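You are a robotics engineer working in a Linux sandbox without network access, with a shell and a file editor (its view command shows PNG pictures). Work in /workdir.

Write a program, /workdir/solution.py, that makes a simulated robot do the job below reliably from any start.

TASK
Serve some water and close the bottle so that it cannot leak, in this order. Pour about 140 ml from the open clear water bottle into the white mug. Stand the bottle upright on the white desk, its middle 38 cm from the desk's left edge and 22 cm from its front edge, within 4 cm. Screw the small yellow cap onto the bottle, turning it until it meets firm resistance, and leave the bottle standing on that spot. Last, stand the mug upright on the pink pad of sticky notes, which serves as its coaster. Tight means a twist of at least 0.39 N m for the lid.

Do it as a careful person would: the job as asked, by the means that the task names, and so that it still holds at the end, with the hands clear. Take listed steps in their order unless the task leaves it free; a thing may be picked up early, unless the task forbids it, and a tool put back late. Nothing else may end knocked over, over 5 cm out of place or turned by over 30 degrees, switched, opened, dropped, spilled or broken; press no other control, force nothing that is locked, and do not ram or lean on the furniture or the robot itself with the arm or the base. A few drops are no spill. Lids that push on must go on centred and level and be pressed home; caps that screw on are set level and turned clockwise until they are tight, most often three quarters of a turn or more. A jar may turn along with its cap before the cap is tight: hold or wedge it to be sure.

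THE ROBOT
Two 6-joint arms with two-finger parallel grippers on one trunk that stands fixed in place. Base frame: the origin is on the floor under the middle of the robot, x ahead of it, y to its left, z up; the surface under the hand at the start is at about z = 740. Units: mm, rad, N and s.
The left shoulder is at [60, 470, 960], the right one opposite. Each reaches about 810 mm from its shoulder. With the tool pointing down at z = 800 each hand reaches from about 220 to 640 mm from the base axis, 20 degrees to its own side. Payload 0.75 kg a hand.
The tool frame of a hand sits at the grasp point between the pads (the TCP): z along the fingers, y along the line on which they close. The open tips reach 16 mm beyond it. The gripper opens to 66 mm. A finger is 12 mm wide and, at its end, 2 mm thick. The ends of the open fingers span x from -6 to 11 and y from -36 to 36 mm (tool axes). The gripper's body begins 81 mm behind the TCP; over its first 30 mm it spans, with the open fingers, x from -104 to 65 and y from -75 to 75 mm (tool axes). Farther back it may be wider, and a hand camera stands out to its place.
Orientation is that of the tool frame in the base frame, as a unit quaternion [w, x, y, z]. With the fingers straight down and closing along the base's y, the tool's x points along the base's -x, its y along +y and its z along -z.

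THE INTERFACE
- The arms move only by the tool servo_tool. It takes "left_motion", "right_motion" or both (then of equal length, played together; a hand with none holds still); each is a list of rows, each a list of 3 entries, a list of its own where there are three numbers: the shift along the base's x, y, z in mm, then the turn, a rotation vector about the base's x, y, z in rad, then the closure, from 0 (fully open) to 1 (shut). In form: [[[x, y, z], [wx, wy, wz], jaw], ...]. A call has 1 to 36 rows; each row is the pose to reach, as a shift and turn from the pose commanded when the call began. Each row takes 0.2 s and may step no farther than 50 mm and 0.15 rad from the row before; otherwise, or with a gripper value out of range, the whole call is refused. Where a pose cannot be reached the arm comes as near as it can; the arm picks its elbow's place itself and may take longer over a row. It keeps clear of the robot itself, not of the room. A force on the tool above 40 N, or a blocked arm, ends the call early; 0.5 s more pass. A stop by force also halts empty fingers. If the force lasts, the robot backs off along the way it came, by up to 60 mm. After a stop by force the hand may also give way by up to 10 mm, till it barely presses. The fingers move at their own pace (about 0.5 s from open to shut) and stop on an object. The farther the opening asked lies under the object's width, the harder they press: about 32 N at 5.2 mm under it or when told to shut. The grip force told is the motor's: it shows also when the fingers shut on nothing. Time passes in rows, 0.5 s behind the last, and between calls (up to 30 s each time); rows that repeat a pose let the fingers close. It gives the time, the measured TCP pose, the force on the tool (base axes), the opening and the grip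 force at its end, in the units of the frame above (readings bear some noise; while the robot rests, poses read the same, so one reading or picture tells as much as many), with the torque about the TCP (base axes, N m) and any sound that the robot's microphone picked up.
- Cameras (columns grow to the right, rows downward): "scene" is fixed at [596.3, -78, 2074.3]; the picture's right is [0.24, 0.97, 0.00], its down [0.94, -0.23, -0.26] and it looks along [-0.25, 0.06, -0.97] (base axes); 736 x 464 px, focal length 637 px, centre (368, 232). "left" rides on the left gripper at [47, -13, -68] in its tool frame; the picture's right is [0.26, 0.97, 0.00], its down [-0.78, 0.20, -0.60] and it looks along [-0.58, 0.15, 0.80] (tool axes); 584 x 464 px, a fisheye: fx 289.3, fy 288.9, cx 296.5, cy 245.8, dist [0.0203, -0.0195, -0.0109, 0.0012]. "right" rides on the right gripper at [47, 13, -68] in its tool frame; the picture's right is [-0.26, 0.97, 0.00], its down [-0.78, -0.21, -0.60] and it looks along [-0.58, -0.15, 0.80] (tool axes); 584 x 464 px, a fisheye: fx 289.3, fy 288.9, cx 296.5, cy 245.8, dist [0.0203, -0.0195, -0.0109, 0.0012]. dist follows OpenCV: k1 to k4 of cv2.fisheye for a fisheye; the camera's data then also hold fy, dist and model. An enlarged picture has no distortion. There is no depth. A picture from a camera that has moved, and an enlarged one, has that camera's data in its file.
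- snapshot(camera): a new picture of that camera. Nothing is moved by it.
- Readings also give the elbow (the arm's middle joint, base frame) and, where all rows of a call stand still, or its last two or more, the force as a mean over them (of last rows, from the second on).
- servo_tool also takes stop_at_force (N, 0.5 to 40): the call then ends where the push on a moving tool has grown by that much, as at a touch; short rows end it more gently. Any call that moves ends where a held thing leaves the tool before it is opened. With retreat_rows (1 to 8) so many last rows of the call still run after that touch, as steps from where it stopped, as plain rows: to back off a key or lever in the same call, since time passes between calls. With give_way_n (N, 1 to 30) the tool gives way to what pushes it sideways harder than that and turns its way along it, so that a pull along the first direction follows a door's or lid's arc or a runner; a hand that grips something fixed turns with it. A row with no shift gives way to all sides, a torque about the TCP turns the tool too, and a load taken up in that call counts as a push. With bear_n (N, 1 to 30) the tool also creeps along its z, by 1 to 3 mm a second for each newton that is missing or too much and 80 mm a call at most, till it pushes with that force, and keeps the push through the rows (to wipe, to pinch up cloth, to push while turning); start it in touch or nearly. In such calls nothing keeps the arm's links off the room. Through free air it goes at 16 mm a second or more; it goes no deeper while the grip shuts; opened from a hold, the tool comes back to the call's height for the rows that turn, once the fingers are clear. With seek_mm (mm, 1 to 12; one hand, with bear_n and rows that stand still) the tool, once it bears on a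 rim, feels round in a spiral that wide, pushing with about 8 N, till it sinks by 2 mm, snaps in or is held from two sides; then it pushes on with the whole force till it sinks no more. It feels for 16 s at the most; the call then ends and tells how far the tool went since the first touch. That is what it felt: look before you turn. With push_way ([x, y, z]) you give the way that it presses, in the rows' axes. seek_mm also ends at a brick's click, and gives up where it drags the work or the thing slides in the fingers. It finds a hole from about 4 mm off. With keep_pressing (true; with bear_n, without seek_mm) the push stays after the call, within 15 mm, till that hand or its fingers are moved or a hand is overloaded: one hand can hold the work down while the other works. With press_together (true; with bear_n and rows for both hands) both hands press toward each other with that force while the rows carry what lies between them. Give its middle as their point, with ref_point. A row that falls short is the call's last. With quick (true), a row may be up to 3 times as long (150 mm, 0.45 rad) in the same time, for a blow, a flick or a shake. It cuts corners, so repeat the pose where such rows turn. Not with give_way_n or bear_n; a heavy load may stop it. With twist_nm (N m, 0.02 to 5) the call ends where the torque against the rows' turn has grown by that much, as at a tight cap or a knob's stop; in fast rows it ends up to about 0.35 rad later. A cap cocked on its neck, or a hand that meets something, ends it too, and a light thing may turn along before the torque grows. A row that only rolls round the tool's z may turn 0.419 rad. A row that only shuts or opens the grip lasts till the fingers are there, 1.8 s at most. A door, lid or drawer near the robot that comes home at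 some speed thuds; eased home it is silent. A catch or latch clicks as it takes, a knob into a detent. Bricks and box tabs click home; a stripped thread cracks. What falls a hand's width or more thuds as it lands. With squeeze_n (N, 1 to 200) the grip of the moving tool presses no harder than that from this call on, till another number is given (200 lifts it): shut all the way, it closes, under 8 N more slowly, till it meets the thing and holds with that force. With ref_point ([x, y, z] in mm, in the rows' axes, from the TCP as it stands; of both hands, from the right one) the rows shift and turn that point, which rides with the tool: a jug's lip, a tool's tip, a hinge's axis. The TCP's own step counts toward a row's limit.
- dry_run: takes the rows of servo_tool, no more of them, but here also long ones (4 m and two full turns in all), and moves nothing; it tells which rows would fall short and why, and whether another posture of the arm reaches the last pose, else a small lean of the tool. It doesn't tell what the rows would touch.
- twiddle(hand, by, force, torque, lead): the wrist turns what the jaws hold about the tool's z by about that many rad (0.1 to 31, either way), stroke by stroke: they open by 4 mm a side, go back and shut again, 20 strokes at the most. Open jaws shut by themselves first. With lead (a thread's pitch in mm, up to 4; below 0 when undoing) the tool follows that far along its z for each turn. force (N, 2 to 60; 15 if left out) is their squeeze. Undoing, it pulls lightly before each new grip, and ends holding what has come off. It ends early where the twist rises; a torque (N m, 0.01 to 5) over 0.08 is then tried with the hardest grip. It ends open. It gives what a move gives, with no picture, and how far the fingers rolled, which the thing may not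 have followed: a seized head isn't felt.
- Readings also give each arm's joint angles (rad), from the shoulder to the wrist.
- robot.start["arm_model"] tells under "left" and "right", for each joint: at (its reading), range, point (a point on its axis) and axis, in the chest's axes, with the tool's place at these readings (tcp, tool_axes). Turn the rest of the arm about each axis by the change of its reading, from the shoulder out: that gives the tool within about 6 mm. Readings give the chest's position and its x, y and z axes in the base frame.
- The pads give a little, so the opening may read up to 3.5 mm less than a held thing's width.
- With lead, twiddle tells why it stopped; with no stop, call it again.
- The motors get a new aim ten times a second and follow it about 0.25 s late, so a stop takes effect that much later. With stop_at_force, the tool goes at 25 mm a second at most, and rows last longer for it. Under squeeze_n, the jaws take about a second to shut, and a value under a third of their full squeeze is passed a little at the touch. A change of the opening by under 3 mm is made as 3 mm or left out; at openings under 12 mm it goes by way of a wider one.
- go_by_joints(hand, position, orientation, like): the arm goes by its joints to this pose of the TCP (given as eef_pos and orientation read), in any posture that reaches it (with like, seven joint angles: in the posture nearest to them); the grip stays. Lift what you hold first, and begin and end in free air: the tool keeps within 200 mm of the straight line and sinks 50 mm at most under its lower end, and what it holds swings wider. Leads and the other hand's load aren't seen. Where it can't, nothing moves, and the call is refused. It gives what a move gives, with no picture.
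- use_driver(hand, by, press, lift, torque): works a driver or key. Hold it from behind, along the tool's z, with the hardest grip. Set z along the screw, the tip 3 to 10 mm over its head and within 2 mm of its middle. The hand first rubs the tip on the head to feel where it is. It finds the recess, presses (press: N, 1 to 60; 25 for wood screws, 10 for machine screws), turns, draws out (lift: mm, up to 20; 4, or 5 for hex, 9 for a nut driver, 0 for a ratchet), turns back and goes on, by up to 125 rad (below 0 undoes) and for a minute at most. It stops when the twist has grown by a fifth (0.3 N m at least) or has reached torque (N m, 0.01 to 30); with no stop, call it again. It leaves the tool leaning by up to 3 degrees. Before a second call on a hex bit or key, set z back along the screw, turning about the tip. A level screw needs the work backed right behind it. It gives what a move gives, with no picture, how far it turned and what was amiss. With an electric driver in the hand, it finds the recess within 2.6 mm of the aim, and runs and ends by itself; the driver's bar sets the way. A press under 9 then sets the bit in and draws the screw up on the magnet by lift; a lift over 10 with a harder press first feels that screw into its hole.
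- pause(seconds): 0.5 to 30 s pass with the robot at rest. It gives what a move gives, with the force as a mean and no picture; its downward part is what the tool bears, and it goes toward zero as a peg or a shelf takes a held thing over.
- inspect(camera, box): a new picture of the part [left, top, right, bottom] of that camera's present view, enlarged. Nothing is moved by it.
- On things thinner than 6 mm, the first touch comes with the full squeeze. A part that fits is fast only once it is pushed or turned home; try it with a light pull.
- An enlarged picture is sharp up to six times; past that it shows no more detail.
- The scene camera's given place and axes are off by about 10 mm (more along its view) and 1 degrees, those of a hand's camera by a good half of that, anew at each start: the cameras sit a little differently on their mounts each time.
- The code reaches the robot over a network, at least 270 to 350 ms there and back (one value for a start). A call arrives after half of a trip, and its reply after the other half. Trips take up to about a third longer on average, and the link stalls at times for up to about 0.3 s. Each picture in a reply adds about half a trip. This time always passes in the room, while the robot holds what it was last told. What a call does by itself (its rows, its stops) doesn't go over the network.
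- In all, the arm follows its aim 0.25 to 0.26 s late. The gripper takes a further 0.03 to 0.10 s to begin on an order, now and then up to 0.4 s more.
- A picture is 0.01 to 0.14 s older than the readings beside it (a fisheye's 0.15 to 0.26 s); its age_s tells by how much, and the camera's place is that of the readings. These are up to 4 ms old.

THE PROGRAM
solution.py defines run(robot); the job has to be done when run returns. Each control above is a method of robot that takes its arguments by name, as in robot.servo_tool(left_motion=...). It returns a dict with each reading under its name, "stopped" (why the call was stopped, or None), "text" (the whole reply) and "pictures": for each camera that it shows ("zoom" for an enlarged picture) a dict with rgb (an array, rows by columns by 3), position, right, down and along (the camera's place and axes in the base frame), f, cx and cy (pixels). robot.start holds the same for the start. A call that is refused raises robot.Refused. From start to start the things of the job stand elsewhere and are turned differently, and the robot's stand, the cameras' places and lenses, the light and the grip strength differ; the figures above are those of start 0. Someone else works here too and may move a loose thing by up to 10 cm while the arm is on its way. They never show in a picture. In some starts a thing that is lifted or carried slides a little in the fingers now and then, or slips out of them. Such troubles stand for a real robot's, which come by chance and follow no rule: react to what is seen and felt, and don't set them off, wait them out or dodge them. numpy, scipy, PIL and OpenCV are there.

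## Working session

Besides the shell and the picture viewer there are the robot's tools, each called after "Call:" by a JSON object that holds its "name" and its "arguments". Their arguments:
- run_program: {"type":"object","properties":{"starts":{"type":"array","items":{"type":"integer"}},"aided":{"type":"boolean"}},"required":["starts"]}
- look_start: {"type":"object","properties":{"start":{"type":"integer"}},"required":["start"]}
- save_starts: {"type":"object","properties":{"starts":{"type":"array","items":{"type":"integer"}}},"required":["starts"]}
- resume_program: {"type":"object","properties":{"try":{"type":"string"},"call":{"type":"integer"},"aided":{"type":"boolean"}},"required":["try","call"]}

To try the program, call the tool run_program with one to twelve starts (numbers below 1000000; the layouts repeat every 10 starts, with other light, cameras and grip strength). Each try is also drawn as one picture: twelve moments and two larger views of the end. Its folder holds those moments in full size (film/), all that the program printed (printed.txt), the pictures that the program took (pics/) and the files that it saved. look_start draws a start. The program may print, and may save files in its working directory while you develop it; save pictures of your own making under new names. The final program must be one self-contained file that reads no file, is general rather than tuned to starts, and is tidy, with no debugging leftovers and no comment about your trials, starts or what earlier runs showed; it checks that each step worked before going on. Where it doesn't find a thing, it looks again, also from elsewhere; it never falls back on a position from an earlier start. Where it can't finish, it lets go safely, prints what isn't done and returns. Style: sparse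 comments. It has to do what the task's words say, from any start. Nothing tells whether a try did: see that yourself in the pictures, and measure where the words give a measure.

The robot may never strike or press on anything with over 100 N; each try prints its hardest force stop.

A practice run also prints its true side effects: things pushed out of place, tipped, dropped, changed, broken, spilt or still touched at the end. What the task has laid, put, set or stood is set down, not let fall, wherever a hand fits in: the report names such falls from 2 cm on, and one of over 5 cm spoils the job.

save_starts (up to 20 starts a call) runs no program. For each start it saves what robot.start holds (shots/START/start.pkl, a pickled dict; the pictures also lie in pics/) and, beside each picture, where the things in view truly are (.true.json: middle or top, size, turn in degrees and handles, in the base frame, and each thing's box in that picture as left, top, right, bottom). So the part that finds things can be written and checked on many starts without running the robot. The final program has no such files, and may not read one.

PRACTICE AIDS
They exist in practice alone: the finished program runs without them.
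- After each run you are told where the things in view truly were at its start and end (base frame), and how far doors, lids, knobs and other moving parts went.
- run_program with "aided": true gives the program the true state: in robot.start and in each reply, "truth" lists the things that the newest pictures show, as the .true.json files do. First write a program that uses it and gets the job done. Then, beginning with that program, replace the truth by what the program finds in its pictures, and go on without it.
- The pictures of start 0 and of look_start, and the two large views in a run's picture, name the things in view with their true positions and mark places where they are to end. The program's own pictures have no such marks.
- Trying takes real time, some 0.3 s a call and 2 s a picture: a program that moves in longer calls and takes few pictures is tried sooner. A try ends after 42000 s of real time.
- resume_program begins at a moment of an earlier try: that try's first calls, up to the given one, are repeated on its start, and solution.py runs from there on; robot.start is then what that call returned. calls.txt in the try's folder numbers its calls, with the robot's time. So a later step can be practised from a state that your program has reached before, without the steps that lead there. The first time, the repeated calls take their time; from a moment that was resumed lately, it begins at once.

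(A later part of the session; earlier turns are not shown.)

```bash
cd /workdir; cat src/a_geo.py src/b_arm.py src/c_cal.py
```

```text
import itertools
import math
from contextlib import suppress
from functools import partial

import cv2
import numpy as np
from scipy import ndimage
from scipy.spatial import KDTree
from scipy.spatial.transform import Rotation

DEG = math.pi / 180
X, Y, UP = np.eye(3)


class Failed(Exception):
    pass


# ---------------------------------------------------------------- geometry (all of it takes stacks)

def norm(v):
    return np.linalg.norm(v, axis=-1)


def unit(v):
    return np.asarray(v, float) / (norm(v)[..., None] + 1e-12)


def times(k, v):
    return np.asarray(k, float)[..., None] * v


def apply(R, v):
    return np.einsum("...ij,...j->...i", R, v)


def inverse(R):
    return np.swapaxes(R, -1, -2)


def rot(axis, angle=1.0):
    w = times(angle, axis)
    return Rotation.from_rotvec(w.reshape(-1, 3)).as_matrix().reshape(w.shape + (3,))


def log(R):
    return Rotation.from_matrix(R).as_rotvec()


def heading(angle):
    return times(np.cos(angle), X) + times(np.sin(angle), Y)


def bearing(v):
    return np.arctan2(v[..., 1], v[..., 0])


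def wrap(angle):
    return (angle + math.pi) % (2 * math.pi) - math.pi


def flat(v):
    return np.asarray(v, float) * [1, 1, 0]


def circle(n):
    return heading(np.arange(n) * 2 * math.pi / n)


def grid(*axes):
    return np.stack(np.meshgrid(*axes, indexing="ij"), -1).astype(float)


def choices(*axes):
    return grid(*axes).reshape(-1, len(axes)).T


def tool_axes(azimuth, pitch, roll=0.0):
    """Tool pointing along the azimuth and down by the pitch; at roll 0 its camera is underneath."""
    return rot(UP, azimuth) @ rot(Y, np.add(pitch, math.pi / 2)) @ rot(UP, roll)


def between(poses, step, turn):
    """Poses on the straight lines from one given pose to the next."""
    ps, Rs = [poses[0][0][None]], [poses[0][1][None]]
    for (p0, R0), (p1, R1) in zip(poses, poses[1:]):
        w = log(R1 @ R0.T)
        part = np.linspace(0, 1, 1 + max(1, math.ceil(norm(p1 - p0) / step), math.ceil(norm(w) / turn)))[1:]
        ps.append(p0 + times(part, p1 - p0))
        Rs.append(rot(w, part) @ R0)
    return np.concatenate(ps), np.concatenate(Rs)


class Chain:
    """An arm's kinematics, with the elbow up and the wrist bent one way."""
    UPPER, FOREARM, HAND = np.array([59.5, 0, 300]), 300.0, 199.8
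    REACH = norm(UPPER) + FOREARM

    def __init__(self, start, side):
        model, used = start["arm_model"][side], [0, 1, 3, 4, 5, 6]
        self.range, self.offsets = np.array(model["range"])[used].T, np.zeros(6)
        self.shoulder = np.add(model["point"][1], np.round(start["chest position"]))
        self.spin = UP * np.sign(model["axis"][0][2])

    def frames(self, q):
        R1 = rot(self.spin, q[..., 0])
        R3 = R1 @ rot(Y, q[..., 1] + q[..., 2])
        R4 = R3 @ rot(self.spin, q[..., 3])
        R = R4 @ rot(Y, q[..., 4]) @ rot(self.spin, q[..., 5])
        elbow = self.shoulder + R1 @ rot(Y, q[..., 1]) @ self.UPPER
        wrist = elbow + R3[..., 2] * self.FOREARM
        axes = np.stack([R1 @ self.spin, R1 @ Y, R1 @ Y, R3 @ self.spin, R4 @ Y, R @ self.spin], -2)
        points = np.stack(np.broadcast_arrays(self.shoulder, self.shoulder, elbow, wrist, wrist, wrist), -2)
        return wrist + R[..., 2] * self.HAND, R, axes, points

    def fk(self, q):
        return self.frames(q)[:2]

    def ik(self, p, R):
        """The posture for a pose, and its ease: how far it is from the limits, on a scale like mm."""
        w = p - R[..., 2] * self.HAND - self.shoulder
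        out, up, far, upper = norm(w[..., :2]), w[..., 2], norm(w), norm(self.UPPER)
        lean = np.arctan2(out, up) - np.arccos(np.clip((upper ** 2 + far ** 2 - self.FOREARM ** 2) / (2 * upper * far), -1, 1))
        pitch = np.arctan2(out - upper * np.sin(lean), up - upper * np.cos(lean))
        q2, s = lean - math.atan2(self.UPPER[0], self.UPPER[2]), self.spin[2]
        W = inverse(rot(UP, bearing(w)) @ rot(Y, pitch)) @ R
        q = np.stack(np.broadcast_arrays(
            s * bearing(w), q2, pitch - q2, s * np.arctan2(W[..., 1, 2], W[..., 0, 2]),
            np.arccos(np.clip(W[..., 2, 2], -1, 1)), s * np.arctan2(W[..., 2, 1], -W[..., 2, 0])), -1)
        low, high = self.range + self.offsets
        limits = np.minimum(q - low, high - q).min(-1)
        return q, np.minimum(self.REACH - 6 - far, 2 * np.minimum(limits / DEG - 3, q[..., 4] / DEG - 11))


class View:
    """A picture with the place and axes (right, down, along) of its camera."""

    def __init__(self, picture):
        self.rgb = picture["rgb"]
        self.p = np.array(picture["position"], float)
        self.R = Rotation.from_matrix(np.column_stack([picture[k] for k in ("right", "down", "along")])).as_matrix()
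        self.f = np.array([picture["f"], picture.get("fy", picture["f"])])
        self.dist = np.r_[picture["dist"][::-1], 1] if picture.get("model") == "fisheye" else None
        self.c = np.array([picture["cx"], picture["cy"]]) - (0.5 if self.dist is None else 0)
        self.hidden = np.zeros(self.rgb.shape[:2], bool)

    def pixels(self, points):
        d = (np.asarray(points, float) - self.p) @ self.R
        if self.dist is None:
            return self.c + self.f * d[..., :2] / np.maximum(d[..., 2:], 1e-3)
        r = norm(d[..., :2])[..., None] + 1e-9
        angle = np.minimum(np.arctan2(r, d[..., 2:]), 1.35)
        return self.c + self.f * angle * np.polyval(self.dist, angle ** 2) * d[..., :2] / r

    def own_rays(self, pixels):
        m = (np.asarray(pixels, float) - self.c) / self.f
        r = angle = norm(m)[..., None] + 1e-12
        for _ in range(8):
            angle = r / np.polyval(self.dist, angle ** 2)
        return np.concatenate([np.sin(angle) * m / r, np.cos(angle)], -1)

    def sample(self, image, points):
        """The image at a table of points; NaN where they can't be seen."""
        uv = self.pixels(points).astype(np.float32)
        image = np.where(self.hidden, np.nan, image).astype(np.float32)
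        return cv2.remap(image, uv[..., 0], uv[..., 1], cv2.INTER_LINEAR, borderValue=math.nan)


# ---------------------------------------------------------------- room and arms

AMPLE = 35.0  # mm of clearance beyond which more is no better


class Room:
    """What the arms keep clear of: a height map of the clutter, and the job's things as upright cylinders."""
    CELL = 10.0
    CELLS = grid(np.arange(0, 800, CELL), np.arange(-700, 600, CELL), np.arange(5, 360, CELL))
    TALLEST = 215
    # Top and radius of each cylinder, from the thing's place: that of its ring, its rim or its middle.
    SHAPES = {"bottle": [(-50, 32), (-25, 24), (20, 17)], "mug": [(2, 40)], "cap": [(7, 17)], "pad": [(0, 50)]}

    def __init__(self):
        self.desk, self.places, self.handle, self.lost = 740.0, {}, None, set()
        self.fill(np.full(self.CELLS.shape[:2], self.TALLEST))

    def fill(self, heights):
        self.field = (ndimage.distance_transform_edt(self.CELLS[..., 2] > heights[..., None]) - 0.5) * self.CELL

    def cylinders(self, ignore):
        for name, place in self.places.items():
            for up, radius in self.SHAPES[name] if name not in ignore else ():
                yield place + UP * up, radius + 100 * (name in self.lost - {"pad"})
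        if "mug" in self.places and "handle" not in ignore:
            top = self.places["mug"] - UP * 5
            yield from [(top, 78)] if self.handle is None else [(top + heading(self.handle) * r, 11) for r in (50, 67)]

    def distance(self, points, ignore=()):
        index = (points - self.CELLS[0, 0, 0] - UP * self.desk) / self.CELL
        gap = ndimage.map_coordinates(self.field, np.moveaxis(index, -1, 0), order=1, mode="nearest")
        gap += np.maximum(index[..., 2] - self.field.shape[2], 0) * self.CELL
        for top, radius in self.cylinders(ignore):
            out, up = norm(points[..., :2] - top[:2]) - radius, points[..., 2] - top[2]
            gap = np.minimum(gap, np.hypot(np.maximum(out, 0), np.maximum(up, 0)) + np.minimum(np.maximum(out, up), 0))
        return gap


class Grasp:
    """How a thing is held: the tool's pose in the frame of the thing, whose turn in the room is called W."""
    HULLS = {"bottle": [(-170, 33), (-135, 33), (-100, 32), (-68, 31), (-32, 21), (0, 17)],
             "mug": [(-25, 46), (-65, 44)], "cap": [(0, 17)]}

    # The TCP's places for two looks on the way: how far back and how high for the first, how high for the second.
    LOOKS = {"bottle": (100, 72, 37), "mug": (0, 130, 55), "cap": (0, 160, 62)}

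    def __init__(self, name, offset, R, opening):
        self.name, self.offset, self.R, self.opening, self.handle = name, np.array(offset, float), R, opening, None

    def tool(self, place, W):
        p = place + apply(W, self.offset)
        return p, np.broadcast_to(W @ self.R, p.shape + (3,))

    def approach(self, place, W):
        """Five poses: those of the two looks, and on down to the grasp."""
        back, far, near = np.subtract(self.LOOKS[self.name], [0, self.offset[2], self.offset[2]])
        way = -self.R[:, 2] if self.name == "cap" else UP
        shifts, W = np.vstack([far * way - back * X, times(np.linspace(near, 0, 4), way)]), W[..., None, :, :]
        return self.tool(place[..., None, :] + apply(W, shifts), W)

    def thing(self, p, R):
        return p - apply(R @ self.R.T, self.offset), R @ self.R.T

    def balls(self):
        hull = np.array([(0, 0, up, radius) for up, radius in self.HULLS[self.name]], float)
        if self.handle is not None:
            hull = np.vstack([hull] + [np.r_[heading(self.handle) * 58 - UP * down, 20] for down in (25, 55)])
        return np.c_[(hull[:, :3] - self.offset) @ self.R, hull[:, 3]]


class Arm:
    """One arm. Its poses and postures are true ones: the readings corrected by the calibration."""
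    # Balls (x, y, z, radius) round a finger and the hand in tool axes, and along the forearm.
    FINGER = np.array([(3, 2, 10, 6), (3, 6, -5, 9), (3, 10, -20, 13), (18, 14, -50, 16), (-18, 14, -50, 16)])
    BODY = np.array([(x, y, -88, 20) for x in (-10, 10) for y in (-62, -31, 0, 31, 62)] + [
        (50, 13, -84, 17), (50, -13, -84, 17), (-92, 0, -118, 35), (-50, 0, -128, 22),
        (-10, 0, -125, 38), (0, 0, -165, 38), (0, 0, -200, 42)])
    FOREARM = np.array([(0.17, 42), (0.33, 42), (0.5, 32), (0.67, 32), (0.83, 32), (1, 45)])
    # How far each joint sags per N m, and the half width of its friction band.
    SAG = np.array([0, -0.195, -0.09, -0.6, -0.65, 0]) * DEG
    BAND = np.array([0.2, 0.7, 0.4, 0.17, 0.27, 0.27]) * DEG
    BAND_PER_NM = np.array([0, 0.06, 0.03, 0.2, 0.1, 0]) * DEG
    OPEN = 66.0

    def __init__(self, robot, readings, room, side):
        self.robot, self.readings, self.room, self.side = robot, readings, room, side
        self.chain, self.other = Chain(robot.start, side), None
        self.error = np.zeros(12)  # joint offsets, then the camera's turn and shift on its mount
        self.jaw, self.load, self.grasp = 0.0, 0.0, None
        self.aim, self.adrift = self.told(), True  # the pose last commanded, and whether it is only a guess
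        self.goal, self.way = self.joints(), np.zeros(6)
        self.lens, self.fingers = None, None

    def call(self, control, **arguments):
        reply = getattr(self.robot, control)(**arguments)
        self.readings.update(reply)
        return reply

    def read(self, name):
        return self.readings[f"{self.side}_{name}"]

    def told(self):
        w, x, y, z = self.read("orientation")
        return np.array(self.read("eef_pos"), float), Rotation.from_quat([x, y, z, w]).as_matrix()

    def joints(self):
        return self.chain.ik(*self.told())[0] + self.error[:6]

    def pose(self):
        return self.chain.fk(self.joints())

    # -- camera

    def camera_pose(self, view, error):
        p, R = self.chain.fk(view.q + error[:6])
        return p + R @ (view.mount[0] + error[9:]), R @ rot(error[6:9]) @ view.mount[1]

    def look(self, box=None):
        if box is None:
            view = View(self.robot.snapshot(camera=self.side)["pictures"][self.side])
        else:
            view = View(self.robot.inspect(camera=self.side, box=[int(v) for v in box])["pictures"]["zoom"])
        p, R = self.told()
        view.arm, view.q, view.mount = self, self.chain.ik(p, R)[0], (R.T @ (view.p - p), R.T @ view.R)
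        view.p, view.R = self.camera_pose(view, self.error)
        if box is None and self.fingers is not None:
            view.hidden = self.fingers
        return view

    def zoom(self, point, radius):
        """An enlarged picture of a ball round the point."""
        (p0, R0), (p, R) = self.chain.fk(self.lens.q + self.error[:6]), self.pose()
        point = p0 + R0 @ R.T @ (point - p)
        half = np.clip(self.lens.f[0] * radius / norm(point - self.lens.p), 40, 160)
        centre = np.clip(self.lens.pixels(point), half, np.subtract(self.lens.rgb.shape[1::-1], half))
        return self.look(np.r_[centre - half, centre + half])

    def vantage(self, target, distance, R):
        """Where the TCP has to be for the camera to see the target between the fingers."""
        return target - apply(R, self.lens.mount[0] + times(distance, self.lens.mount[1][:, 2]))

    # -- planning

    def balls(self, q, grasp=None, opening=None):
        grasp = grasp or self.grasp
        finger = self.FINGER + [0, (opening or self.read("grip_width")) / 2, 0, 0]
        hand = np.vstack([grasp.balls() if grasp else np.zeros((0, 4)), finger, finger * [1, -1, 1, 1], self.BODY])
        p, R, _, points = self.chain.frames(q)
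        forearm = points[..., 3:4, :] + self.FOREARM[:, :1] * (points[..., 2:3, :] - points[..., 3:4, :])
        centres = np.concatenate([p[..., None, :] + hand[:, :3] @ inverse(R), forearm], -2)
        return centres, np.r_[hand[:, 3], self.FOREARM[:, 1]]

    def clearance(self, q, ignore=(), grasp=None, opening=None, other=None):
        """The gap to the room and to the other arm, which may be given as the balls that it will sweep."""
        centres, radii = self.balls(q, grasp, opening)
        carried = [g.name for g in (grasp, self.grasp, self.other.grasp) if g]
        gap = self.room.distance(centres, [*ignore, *carried] + ["handle"] * ("mug" in carried))
        body = -len(self.BODY) - len(self.FOREARM)
        gap[..., body:] = np.minimum(gap[..., body:], centres[..., body:, 2] - self.room.desk)
        if "other arm" not in ignore:
            theirs, sizes = other or self.other.balls(self.other.joints())
            for size in np.unique(sizes):
                gap = np.minimum(gap, KDTree(theirs[..., sizes == size, :].reshape(-1, 3)).query(centres)[0] - size)
        return (gap - radii).min(-1)

    def margins(self, p, R, **room):
        """The least ease or clearance along each of a stack of paths."""
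        q, ease = self.chain.ik(p, R)
        margin = np.minimum(ease.min(-1), AMPLE)
        margin[np.abs(np.diff(q, axis=-2)).max((-1, -2), initial=0) > 2.5] = -AMPLE
        good = margin > 0
        if good.any():
            margin[good] = np.minimum(margin[good], self.clearance(q[good], **room).min(-1))
        return margin

    # -- moving

    def friction(self, q):
        """Middle and half width of the band within which each joint's aim may lie without moving it."""
        p, R, axes, points = self.chain.frames(q)
        shoulder, elbow, wrist = (points[..., i, :] for i in (1, 2, 3))
        torque = np.zeros(q.shape)
        for place, kg, joints in (((shoulder + elbow) / 2, 0.8, 2), ((elbow + wrist) / 2, 0.75, 3),
                                  (wrist + R[..., 2] * 70, 0.85, 6), (p, self.load, 6)):
            moment = np.cross(place[..., None, :] - points, -0.0098 * kg * UP)
            torque += (axes * moment).sum(-1) * (np.arange(6) < joints)
        return self.SAG * torque, self.BAND + self.BAND_PER_NM * np.abs(torque)

    def resting(self):
        """The aim under which the arm stays where it is without pressing."""
        q = self.joints() - self.error[:6]
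        return self.chain.fk(q + self.friction(q)[0])

    def send(self, aims, **options):
        """Plays poses, given as they would be read. Returns why it was stopped, or None."""
        ps, Rs = between([self.aim] + list(aims), 45, 0.14)
        for first in range(1, len(ps), 36):
            p, R = ps[first:first + 36], Rs[first:first + 36]
            rows = [[d.tolist(), w.tolist(), self.jaw] for d, w in zip(p - self.aim[0], log(R @ self.aim[1].T))]
            reply = self.call("servo_tool", **{f"{self.side}_motion": rows}, **options)
            self.aim = p[-1], R[-1]
            if reply["stopped"]:
                for arm in (self, self.other):
                    arm.aim, arm.adrift = arm.resting(), True
                return reply["stopped"]
            if "out of reach" in reply["text"]:
                self.aim, self.adrift = self.resting(), True
                raise Failed(f"the {self.side} hand fell short")

    def anchor(self):
        """Rows count from the pose last commanded; going to a pose by the joints makes that one known."""
        p, R = self.resting()
        with suppress(self.robot.Refused):
            self.call("go_by_joints", hand=self.side, position=p.tolist(), like=self.read("joint angles"),
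                      orientation=np.roll(Rotation.from_matrix(R).as_quat(), 1).tolist())
            self.aim, self.adrift = (p, R), False

    def drive(self, path, onward=False, **options):
        """Goes along postures, with each moving joint's aim leading by its friction.

        It starts from where the arm is or, going onward, from where the last drive was to end."""
        q = np.vstack([self.goal if onward else self.joints(), path]) - self.error[:6]
        way = np.tile(self.way * onward, (len(q), 1))
        for i, step in enumerate(np.diff(q, axis=0)):
            way[i + 1] = np.where(np.abs(step) > 0.01 * DEG, np.sign(step), way[i])
        way[0] = 0.7 * way[1]
        middle, half = self.friction(q)
        aims = q + middle + way * half
        aims = aims[1:] if onward else np.where(np.ptp(q, axis=0) < 0.06 * DEG, self.chain.ik(*self.aim)[0], aims)
        stopped = self.send(zip(*self.chain.fk(aims)), **options)
        self.goal, self.way = self.joints() if stopped else path[-1], way[-1]
        return stopped

    def follow(self, poses, step=20.0, turn=0.1, onward=False, **options):
        """Goes straight through the poses; a stop is a failure unless one was asked for."""
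        q, ease = self.chain.ik(*between([self.chain.fk(self.goal) if onward else self.pose(), *poses], step, turn))
        if ease[1:].min() < -6 or np.abs(np.diff(q, axis=0)).max() > 1.5:
            raise Failed(f"the {self.side} hand can't reach {np.round(self.chain.fk(q[-1])[0])}")
        stopped = self.drive(q[1:], onward, **options)
        if stopped and not options:
            raise Failed(stopped)
        return stopped

    def shift(self, by, step=20.0):
        p, R = self.pose()
        self.follow([(p + by, R)], step)

    def travel(self, p, R, **room):
        """Goes by the joints to a pose, raising the arm on the way as far as that is needed."""
        start, (goal, ease) = self.joints(), self.chain.ik(p, R)
        best = (math.inf, None)
        for a, b, order in itertools.product((0, 0.15, 0.35, 0.7), (0, 0.15, 0.35, 0.7), range(3)):
            first, last = start - np.eye(6)[1] * a, goal - np.eye(6)[1] * b
            via = [first, np.r_[first[:3], last[3:]], np.r_[last[:3], first[3:]]][order]
            corners = [start, first, via, last, goal]
            path = np.vstack([np.linspace(u, v, 1 + math.ceil((np.abs(v - u) / [.06, .06, .07, .12, .12, .13]).max()))[1:]
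                              for u, v in zip(corners, corners[1:])] + [goal])
            gap = self.clearance(np.vstack([start, path]), **room)
            cost = len(path) + (np.maximum(AMPLE + 10 - gap, 0) ** 2).sum() / 20
            if gap.min() > min(8, gap[0] - 2, gap[-1] - 2) and cost < best[0]:
                best = cost, path
            if gap.min() > AMPLE + 10:
                break
        if ease < -3 or best[1] is None:
            raise Failed(f"the {self.side} hand finds no clear way to {np.round(p)}")
        stopped = self.drive(best[1])
        if stopped:
            raise Failed(stopped)

    def trim(self, point, within=0.5, tries=4):
        """Brings the TCP sideways onto a point close by with the wrist alone, which has the least friction."""
        aim, extra = self.chain.ik(*self.aim)[0], np.zeros(3)
        for _ in range(tries):
            q = self.joints()
            tip, R, axes, points = self.chain.frames(q)
            miss = R[:, :2].T @ (point - tip)
            if norm(miss) < within:
                break
            change = np.linalg.solve(R[:, :2].T @ np.cross(axes[3:5], tip - points[3:5]).T, miss)
            change = np.r_[change, -change[0] * math.cos(q[4])]
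            way = np.where(np.abs(change) > 0.06 * DEG, np.sign(change), 0)
            middle, half = self.friction(q)
            extra = np.where(extra * way > 0, extra, 0)
            aim[3:] = (q - self.error[:6] + middle)[3:] + change + way * half[3:] * 0.9 + extra
            self.send([self.chain.fk(aim)] * 2)
            extra += ((q - self.joints())[3:] + change) * 0.7

    def feel(self):
        """Presses down lightly and feels round till what is held sinks into its seat."""
        self.send([self.aim] * 2, bear_n=4, seek_mm=6, push_way=[0, 0, -1])
        self.aim, self.adrift = self.resting(), True

    def relax(self):
        """Stops pressing on whatever the hand touches."""
        self.send([self.resting()] * 2)

    def withdraw(self):
        """Opens the fingers a little and lifts them straight up, clear of the job's things."""
        self.relax()
        self.open(min(self.read("grip_width") + 18, self.OPEN))
        p, R = self.pose()
        above = p + times(np.arange(10, self.room.desk + 260 - p[2], 10), UP)
        above = above[np.logical_and.accumulate(self.chain.ik(above, R)[1] > -4)]
        if len(above):
            self.follow([(above[-1], R)], step=15)

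    def open(self, width=OPEN):
        self.jaw, self.load, self.grasp = 1 - width / self.OPEN, 0.0, None
        self.send([self.aim] * 3)

    def shut(self, newtons):
        self.jaw = 1.0
        self.send([self.aim] * 6, squeeze_n=newtons)
        return self.read("grip_width")


# ---------------------------------------------------------------- calibration

# Places (mm) and azimuth, pitch and roll (degrees) from which the hands survey the desk, and where they wait.
SURVEY = {
    "right": [(300, -200, 1130, 10, 50, -10), (290, 20, 1110, 40, 50, -30), (390, -10, 1080, 30, 70, -40),
              (470, -220, 1070, 70, 90, 0), (440, -170, 1120, 80, 50, 10), (290, -120, 1060, 80, 50, 10),
              (330, -160, 1080, 90, 50, 100), (480, -50, 1080, 10, 50, 100), (290, -30, 1080, -30, 90, 0)],
    "left": [(430, 70, 1110, -20, 70, -80), (310, 80, 1070, -10, 50, 10), (280, 230, 1100, -40, 50, -40),
             (290, 80, 1130, -100, 50, -70), (330, 30, 1050, -70, 90, 0), (440, 0, 1100, -10, 50, 100),
             (430, 210, 1070, -80, 50, 60), (300, 150, 1070, -60, 50, 50), (470, 230, 1100, -70, 50, -30)],
}
PARK = {"right": (330, -430, 1130, 10, 90, 0), "left": (290, 340, 1130, -30, 90, 0)}
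ERROR_SPREAD = np.r_[np.array([1, 0.7, 0.8, 2.5, 2.5, 2.5, 0.6, 0.6, 0.6]) * DEG, 6, 6, 6]


def station(spec):
    return np.array(spec[:3], float), tool_axes(*np.array(spec[3:]) * DEG)


def features(view):
    grey = cv2.cvtColor(view.rgb, cv2.COLOR_RGB2GRAY)
    keys, codes = cv2.SIFT_create(1500, contrastThreshold=0.02).detectAndCompute(grey, np.uint8(~view.hidden))
    return view.own_rays(np.array([k.pt for k in keys]) - 0.25), np.sqrt(codes / codes.sum(1, keepdims=True))


def matches(a, b):
    likeness = a[1] @ b[1].T
    best, top = likeness.argmax(1), np.partition(likeness, -2, axis=1)[:, -2:]
    sure = (1 - top[:, 1] < 0.56 * (1 - top[:, 0])) & (likeness.argmax(0)[best] == np.arange(len(best)))
    pairs = np.hstack([a[0][sure], b[0][best[sure]]])
    return pairs[norm(pairs[:, :3] - pairs[:, 3:]) > 0.015]


def finger_mask(views):
    """The part of a camera's picture that its own fingers and rim hide: it is dark wherever the camera looks."""
    greys = np.array([cv2.blur(v.rgb.max(2), (5, 5)) / np.percentile(v.rgb, 85) for v in views])
    dark = ndimage.binary_opening(np.sort(greys, axis=0)[-2] < 0.3, iterations=2)
    parts = ndimage.label(dark)[0]
    border = np.r_[parts[-3], parts[:, 2], parts[:, -3]]
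    return ndimage.binary_dilation(np.isin(parts, border[border > 0]), iterations=5)


def calibrate(arms, views):
    """Fits joint offsets and camera mounts so that the rays to features shared by two views meet."""
    found = [features(v) for v in views]
    pairs = [(i, j, matches(found[i], found[j])) for i, j in itertools.combinations(range(len(views)), 2)
             if norm(views[i].p - views[j].p) > 30]
    data = np.vstack([np.c_[np.tile([i, j], (len(m), 1)), m] for i, j, m in pairs if len(m) >= 10] + [np.zeros((0, 8))])
    if len(data) < 200:
        raise Failed("the cameras see too little to be calibrated")
    first, second = data[:, :2].T.astype(int)

    def misses(x):
        errors = dict(zip(arms, x.reshape(2, 12) * ERROR_SPREAD))
        p, R = map(np.array, zip(*[v.arm.camera_pose(v, errors[v.arm]) for v in views]))
        a, b = apply(R[first], data[:, 2:5]), apply(R[second], data[:, 5:])
        base = unit(p[first] - p[second])
        ta, tb = np.cross(base, a), np.cross(base, b)
        return (ta * b).sum(1) / np.hypot(norm(ta), norm(tb))

    x = np.zeros(24)
    for scale in np.r_[np.geomspace(0.06, 0.002, 14), [0.002] * 5]:
        miss = misses(x)
        J = np.column_stack([(misses(x + d) - miss) / 1e-3 for d in np.eye(24) * 1e-3])
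        weight = 1 / (2 * scale * (1 + (miss / scale) ** 2)) ** 2
        x -= np.linalg.solve(J.T @ (J * weight[:, None]) + np.eye(24), J.T @ (weight * miss) + x)
    for arm, error in zip(arms, x.reshape(2, 12) * ERROR_SPREAD):
        arm.error, arm.chain.offsets = error, error[:6]
    for view in views:
        view.p, view.R = view.arm.camera_pose(view, view.arm.error)
    dbg("calibration", np.mean(np.abs(misses(x)) < 0.004), len(data))
    if np.mean(np.abs(misses(x)) < 0.004) < 0.3:
        raise Failed("the views don't agree")
```

```bash
cd /workdir; cat src/d_see.py; cat src/t_dev.py src/t_move.py src/devrec.py
```

```text
# ---------------------------------------------------------------- seeing

def channels(view):
    return cv2.split(cv2.GaussianBlur(view.rgb.astype(np.float32), (0, 0), 0.8))


def yellowness(view):
    r, g, b = channels(view)
    return np.clip((np.minimum(r, g) - b - 0.5 * np.maximum(0.7 * r - g, 0)) / (np.maximum(r, g) + 15), 0.15, 0.55) * 6


def pinkness(view):
    r, g, b = channels(view)
    return (np.minimum((r + b) / 2, np.minimum(r, b) + 10) - g) / (r + 80)


def lightness(view):
    return np.log(sum(channels(view)) + 20) * 6


def plan_cells(centre, span, cell):
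    """A level table of points round a centre."""
    return grid(*[np.arange(-s, s + 1, cell) for s in np.broadcast_to(span, 2)], [0])[:, :, 0] + centre


def median_over(views, image, cells):
    stack = np.ma.masked_invalid([view.sample(image(view), cells) for view in views])
    return np.ma.median(stack, axis=0).filled(np.nan)


class Round:
    """A round thing, known by the outline along which an image is higher inside than outside."""

    def __init__(self, image, radius, thickness, height, clear, above=0):
        self.image, self.radius, self.thickness = image, radius, thickness
        self.height, self.clear, self.above = height, clear, above

    def outline(self, sight, axis):
        """Points on the outline of a short cylinder seen along the sight, and the way out from each."""
        out = circle(48) @ Rotation.align_vectors([axis], [UP])[0].as_matrix().T
        points = out * self.radius - times(np.sign((sight @ axis) * (out @ sight)), axis * self.thickness / 2)
        way = unit(np.cross(np.cross(axis, out), sight))
        return points + axis * self.above, times(np.sign((points * way).sum(1)), way)

    def locate(self, views, guess, span, W=np.eye(3)):
        """The best place within the span of the guess, along the thing's axes, and how clear the outline is there."""
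        images, best, span = [self.image(v) for v in views], np.array(guess, float), np.array(span, float)
        step = max(1.0, (np.prod(2 * span + 1) * len(views) / 12000) ** (1 / np.count_nonzero(span)))
        while True:
            places = best + choices(*[np.arange(-(s // step), s // step + 1) * step for s in span]).T @ W.T
            score, seen = np.zeros(len(places)), np.zeros(len(places))
            for view, image in zip(views, images):
                points, way = self.outline(best - view.p, W[:, 2])
                gap = max(0.8, 0.7 * step, 1.3 * norm(best - view.p) / view.f[0])
                inner, outer = (view.sample(image, places[:, None] + points + way * gap * k) for k in (-1, 1))
                rise = np.tanh(inner - outer)
                score += np.nan_to_num(np.maximum(rise, -0.3 * rise)).mean(1)
                seen += np.isfinite(rise).mean(1)
            score /= np.maximum(seen, max(1, 0.4 * len(views)))
            best = places[score.argmax()]
            if step < 0.25:
                return best, score.max()
            span, step = np.minimum(span, 2.1 * step), step / 2.5

    def search(self, views, centre, span, depth):
        """Tries the likeliest few places of a wide, level field."""
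        cell, border = 1.5, 30
        cells = plan_cells(centre, np.add(span, border * cell), cell)
        points, way = self.outline(-UP, UP)
        reach = min(3, self.thickness / 2)
        steps = np.round(np.stack([points - way * reach, points + way * (reach + 1)], 1)[::2, :, :2] / cell).astype(int)
        rows, columns = np.subtract(cells.shape[:2], 2 * border)
        votes = np.zeros((rows, columns))
        for view in views:
            image, score = view.sample(self.image(view), cells), 0
            for pair in steps + border:
                inner, outer = (image[i:i + rows, j:j + columns] for i, j in pair)
                score = score + np.fmin(np.fmax(inner - outer, -0.2), 0.7)
            votes += ndimage.maximum_filter(np.maximum(score, 0), 3 + 2 * (len(views) > 1))
        votes = ndimage.gaussian_filter(votes, 1) - ndimage.gaussian_filter(votes, 10)
        peaks = np.argwhere((votes == ndimage.maximum_filter(votes, 21)) & (votes > 0))
        peaks = peaks[np.argsort(-votes[tuple(peaks.T)])[:4]] + border
        return max([self.locate(views, cells[i, j], (6, 6, depth)) for i, j in peaks] + [(centre, 0)], key=lambda f: f[1])


class Rim(Round):
    def outline(self, sight, axis):
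        out = circle(60)
        way = unit(np.cross(np.cross(UP, out), unit(sight) * 250 + out * self.radius))
        return np.vstack([out * self.radius + way * k * self.thickness / 2 for k in (1, -1)]), np.vstack([way, -way])

    def locate(self, views, *where):
        """Clutter has as much contrast along the outline as across it, so that is taken off the score."""
        place, score = super().locate(views, *where)
        lines = [v.sample(self.image(v), [place + circle(160 if v.dist is None else 50) * self.radius]) for v in views]
        rough = np.tanh(np.abs(np.diff(lines)))
        return place, score - np.nansum(rough) / max(np.isfinite(rough).sum(), 1)


class Band(Round):
    """A ring seen from the side: only its near half shows, and its width tells how far off it is."""

    def outline(self, sight, axis):
        near = heading(bearing(-sight) + np.linspace(-70, 70, 10) * DEG)
        ends = heading(bearing(-sight) + np.tile([-1, 1], 10) * math.acos(self.radius / max(norm(sight), 30)))
        way = np.vstack([np.tile(UP, (10, 1)), np.tile(-UP, (10, 1)), ends])
        rise = np.r_[way[:20, 2] / 2, np.linspace(-0.3, 0.3, 20)] * self.thickness
        return np.vstack([near, near, ends]) * self.radius + times(rise, UP), way


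# Each with the height of its middle when it stands on the desk, and the score from which it counts as seen.
RING = Round(yellowness, 15.5, 4.6, 198.4, 0.25)  # the yellow ring under the bottle's thread
RING_SIDE = Band(yellowness, 15.3, 4.6, 198.4, 0.8)
CAPPED = Round(yellowness, 15.3, 18.5, 198.4, 0.35, above=7.3)  # that ring and the cap on top of it
CAP = Round(yellowness, 15.2, 10.5, 6.5, 0.45)
RIM = Rim(lightness, 37.8, 3.1, 93.5, 0.2)


def find_pad(views, centre, span):
    """The middle of a square of the pad's size that is pinker than what lies round it, or None."""
    cells = plan_cells(centre, span, 2)
    pink = median_over(views, pinkness, cells)
    pink = np.where(np.isnan(pink), np.percentile(pink[np.isfinite(pink)].tolist() + [0], 30), pink)
    inside, around = ndimage.minimum_filter(ndimage.uniform_filter(pink, 5), 17), ndimage.uniform_filter(pink, 71)
    rise = ndimage.uniform_filter(inside - around, 5)
    peaks = np.argwhere((rise == ndimage.maximum_filter(rise, 31)) & (rise > 0.008))
    for peak in map(tuple, peaks[np.argsort(-rise[tuple(peaks.T)])[:5]]):
        parts = ndimage.label(ndimage.binary_opening(pink > around[peak] + 0.45 * rise[peak], iterations=4))[0]
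        blob = np.argwhere(parts == parts[peak])
        (i, j), sides, _ = cv2.minAreaRect(blob.astype(np.float32))
        if parts[peak] and 31 < min(sides) and max(sides) < 47 and len(blob) > 0.8 * np.prod(sides):
            return cells[round(i), round(j)]


def pad_shows(view, place):
    """Whether a picture is pinker all round a place than farther out."""
    near, far = view.sample(pinkness(view), place + times([[31], [64]], circle(36)))
    return np.mean(near > np.sort(far)[14] + 0.03) > 0.85


def desk_corner(views, level):
    """The desk's front left corner, and the ways along its left and its front edge."""
    cells = plan_cells([400, 50, level], (330, 450), 2)
    light = np.nan_to_num(median_over(views, lightness, cells))
    lines = []
    for image, axis, sign in ((light, 0, 1), (light.T, 1, -1)):
        rise = np.clip(sign * (np.roll(image, -2, 0) - np.roll(image, 2, 0)), 0, 3)
        rise[:3] = rise[-3:] = 0
        n = np.arange(image.shape[1])
        sums = np.array([ndimage.map_coordinates(rise, np.broadcast_arrays(
            np.arange(len(image))[:, None] + slope * (n - n.mean()), n), order=1).sum(1) for slope in SLOPES])
        k, i = np.unravel_index(ndimage.gaussian_filter(sums, 1).argmax(), sums.shape)
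        if sums[k, i] < 200:
            raise Failed("the desk's edges weren't found")
        lines.append((np.take(cells, i, axis).mean(0), unit(np.eye(3)[1 - axis] + np.eye(3)[axis] * SLOPES[k])))
    (on_front, along_front), (on_left, along_left) = lines
    t = np.linalg.solve(np.column_stack([along_front, -along_left])[:2], (on_left - on_front)[:2])[0]
    return on_front + t * along_front, along_left, -along_front


SLOPES = np.linspace(-0.2, 0.2, 81)


def clutter(views, corner, along_left, along_front, things):
    """The heights to keep above. Dark things fill what hardly any view shows to be bright, from the desk upward."""
    cells = Room.CELLS + UP * corner[2]
    bright = 0
    for view in views:
        grey = cv2.erode(view.rgb.min(2), np.ones((3, 3), np.uint8))
        bright += view.sample(grey, cells.reshape(len(cells), -1, 3)) > 0.5 * np.percentile(view.rgb.min(2), 85)
    solid = (bright < 2).reshape(cells.shape[:3]) & (Room.CELLS[..., 2] < Room.TALLEST)
    heights = np.logical_and.accumulate(solid, axis=2).sum(2) * Room.CELL
    back, right = (cells[:, :, 0] - corner) @ along_left, (cells[:, :, 0] - corner) @ along_front
    nearest = np.min([norm(flat(cells[:, :, 0] - place)) for place in things], axis=0)
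    heights = 0.85 * ndimage.median_filter(ndimage.grey_closing(heights * (nearest > 45), 5), 9)
    heights = np.maximum(heights, 95 * (back > 460)) * (nearest > 60)
    return np.select([right < -70, cells[:, :, 0, 0] < 185, right < 0, back < 30], [300, 110, 70, 0], heights)


def handle_scores(views, rim):
    """For each of 72 directions, how clearly the top of a handle stands out there as a bright bar."""
    out = circle(72)[:, None]
    spine = rim + np.array([45, 48, 51, 54, 57, 60, 63, 66])[:, None] * out - np.array([7, 6, 6, 6, 7, 8, 10, 12])[:, None] * UP
    across, scores = np.cross(UP, out), []
    for view in views:
        light = lightness(view)
        middle, *sides = (view.sample(light, spine + across * k) for k in (0, -11, 11))
        rise = np.nan_to_num(np.tanh(2 * (middle - np.array(sides)))).mean(2)
        scores.append(rise.min(0) + 0.3 * rise.max(0))
    return np.mean(scores, 0)


def water_line(view, rim):
    """How far under the rim the mug's far wall turns bluish, and how strongly."""
    depths = np.arange(10, 90, 0.5)[:, None]
    wall = rim + heading(bearing(rim - view.p) + np.linspace(-50, 50, 61) * DEG) * 35.3 - times(depths, UP)
    over_rim = wall + times(depths / (view.p[2] - wall[..., 2]), view.p - wall)
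    r, g, b = channels(view)
    tint = view.sample(np.log((g + b) / 2 + 2) - np.log(r + 2), wall)
    tint[norm(over_rim - rim) > 33.5] = np.nan
    step = ndimage.correlate1d(tint, np.r_[-np.ones(4), 0, np.ones(4)] / 4, axis=0, mode="nearest")
    step = np.ma.median(np.ma.masked_invalid(step), axis=1).filled(0) * (np.isfinite(step).sum(1) > 12)
    return depths[step.argmax(), 0], step.max()

_run, _look, _views = run, Arm.look, []
def _looking(self, box=None):
    v = _look(self, box); _views.append((len(_REC[0].rec), v)); return v
Arm.look = _looking
def run(robot):
    robot = Rec(robot)
    try:
        _run(robot)
    finally:
        robot.save(views=[(n, dump(v)) for n, v in _views], err={v.arm.side: v.arm.error for _, v in _views})

_take, _see_pad, _note, _done = Job.take, Job.serve, Job.note_slide, set()
def _fake(self, name):
    if name in _done: return
    _done.add(name); rng = np.random.default_rng(int(abs(self.goal[0]) * 1000) + len(_done))
    for _ in range(200):
        d = heading(rng.uniform(0, 7)) * rng.uniform(35, 100); c = self.places[name] + d
        if self.room.distance(flat(c)[None] + UP * 752, [name, "handle"] if name == "mug" else [name])[0] > {"cap": 35}.get(name, 50) and c[0] < 625 and norm(flat(c - self.goal)) > 90: break
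    self.places[name] = c; print("FAKE", name, d)
def take(self, arm, name, plan):
    _fake(self, name); return _take(self, arm, name, plan)
def serve(self):
    _fake(self, "pad"); return _see_pad(self)
def note(self, slide):
    if "slide" not in _done and self.poured > 50 and self.goal[1] < -105:
        _done.add("slide"); raise Failed("FAKE slide")
    return _note(self, slide)
Job.take, Job.serve, Job.note_slide = take, serve, note

import pickle, time
np.set_printoptions(precision=2, suppress=True, linewidth=170)
REPLAY = None
class Rec:
    def __init__(self, robot):
        self._r = robot; self.start = robot.start; self.Refused = robot.Refused; _REC[:] = [self]; self.rec = []; self.notes = []; self.old = []
        if REPLAY:
            d = pickle.load(open(f'/workdir/runs/{REPLAY[0]}/full.pkl', 'rb')); self.start = d['start']; self.old = d['rec'][:REPLAY[1]]
    def __getattr__(self, name):
        f = getattr(self._r, name)
        def g(**kw):
            i = len(self.rec)
            if i < len(self.old):
                assert self.old[i][0] == name, (i, name, self.old[i][0])
                self.rec.append(self.old[i]); return self.old[i][2]
            r = f(**kw); self.rec.append((name, kw, r)); return r
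        return g
    def save(self, **extra):
        rec = [(n, kw, {k: v for k, v in r.items() if k != 'pictures'}) for n, kw, r in self.rec]
        pickle.dump(dict(start=self.start, rec=rec, notes=self.notes, **extra), open('rec.pkl', 'wb'))
        pickle.dump(dict(start=self.start, rec=self.rec), open('full.pkl', 'wb'))
def dump(v):
    return dict(jpg=cv2.imencode('.jpg', v.rgb, [cv2.IMWRITE_JPEG_QUALITY, 95])[1], p=v.p, R=v.R, f=v.f, c=v.c, dist=v.dist, side=v.arm.side if hasattr(v, 'arm') else 'scene', q=getattr(v, 'q', None), packed=np.packbits(v.hidden), mount=getattr(v, 'mount', None))
import builtins
_REC = []
def print(*a, **k):
    if _REC and len(_REC[0].rec) < len(_REC[0].old): return
    builtins.print(*a, **k)
    if _REC: dbg(*a, **k)
def dbg(*a, **k):
    if _REC:
        if len(_REC[0].rec) >= len(_REC[0].old):
            with open('dbg.txt', 'a') as f: builtins.print(f"[{len(_REC[0].rec)}]", *a, **k, file=f)
    else: print(*a, **k)
```

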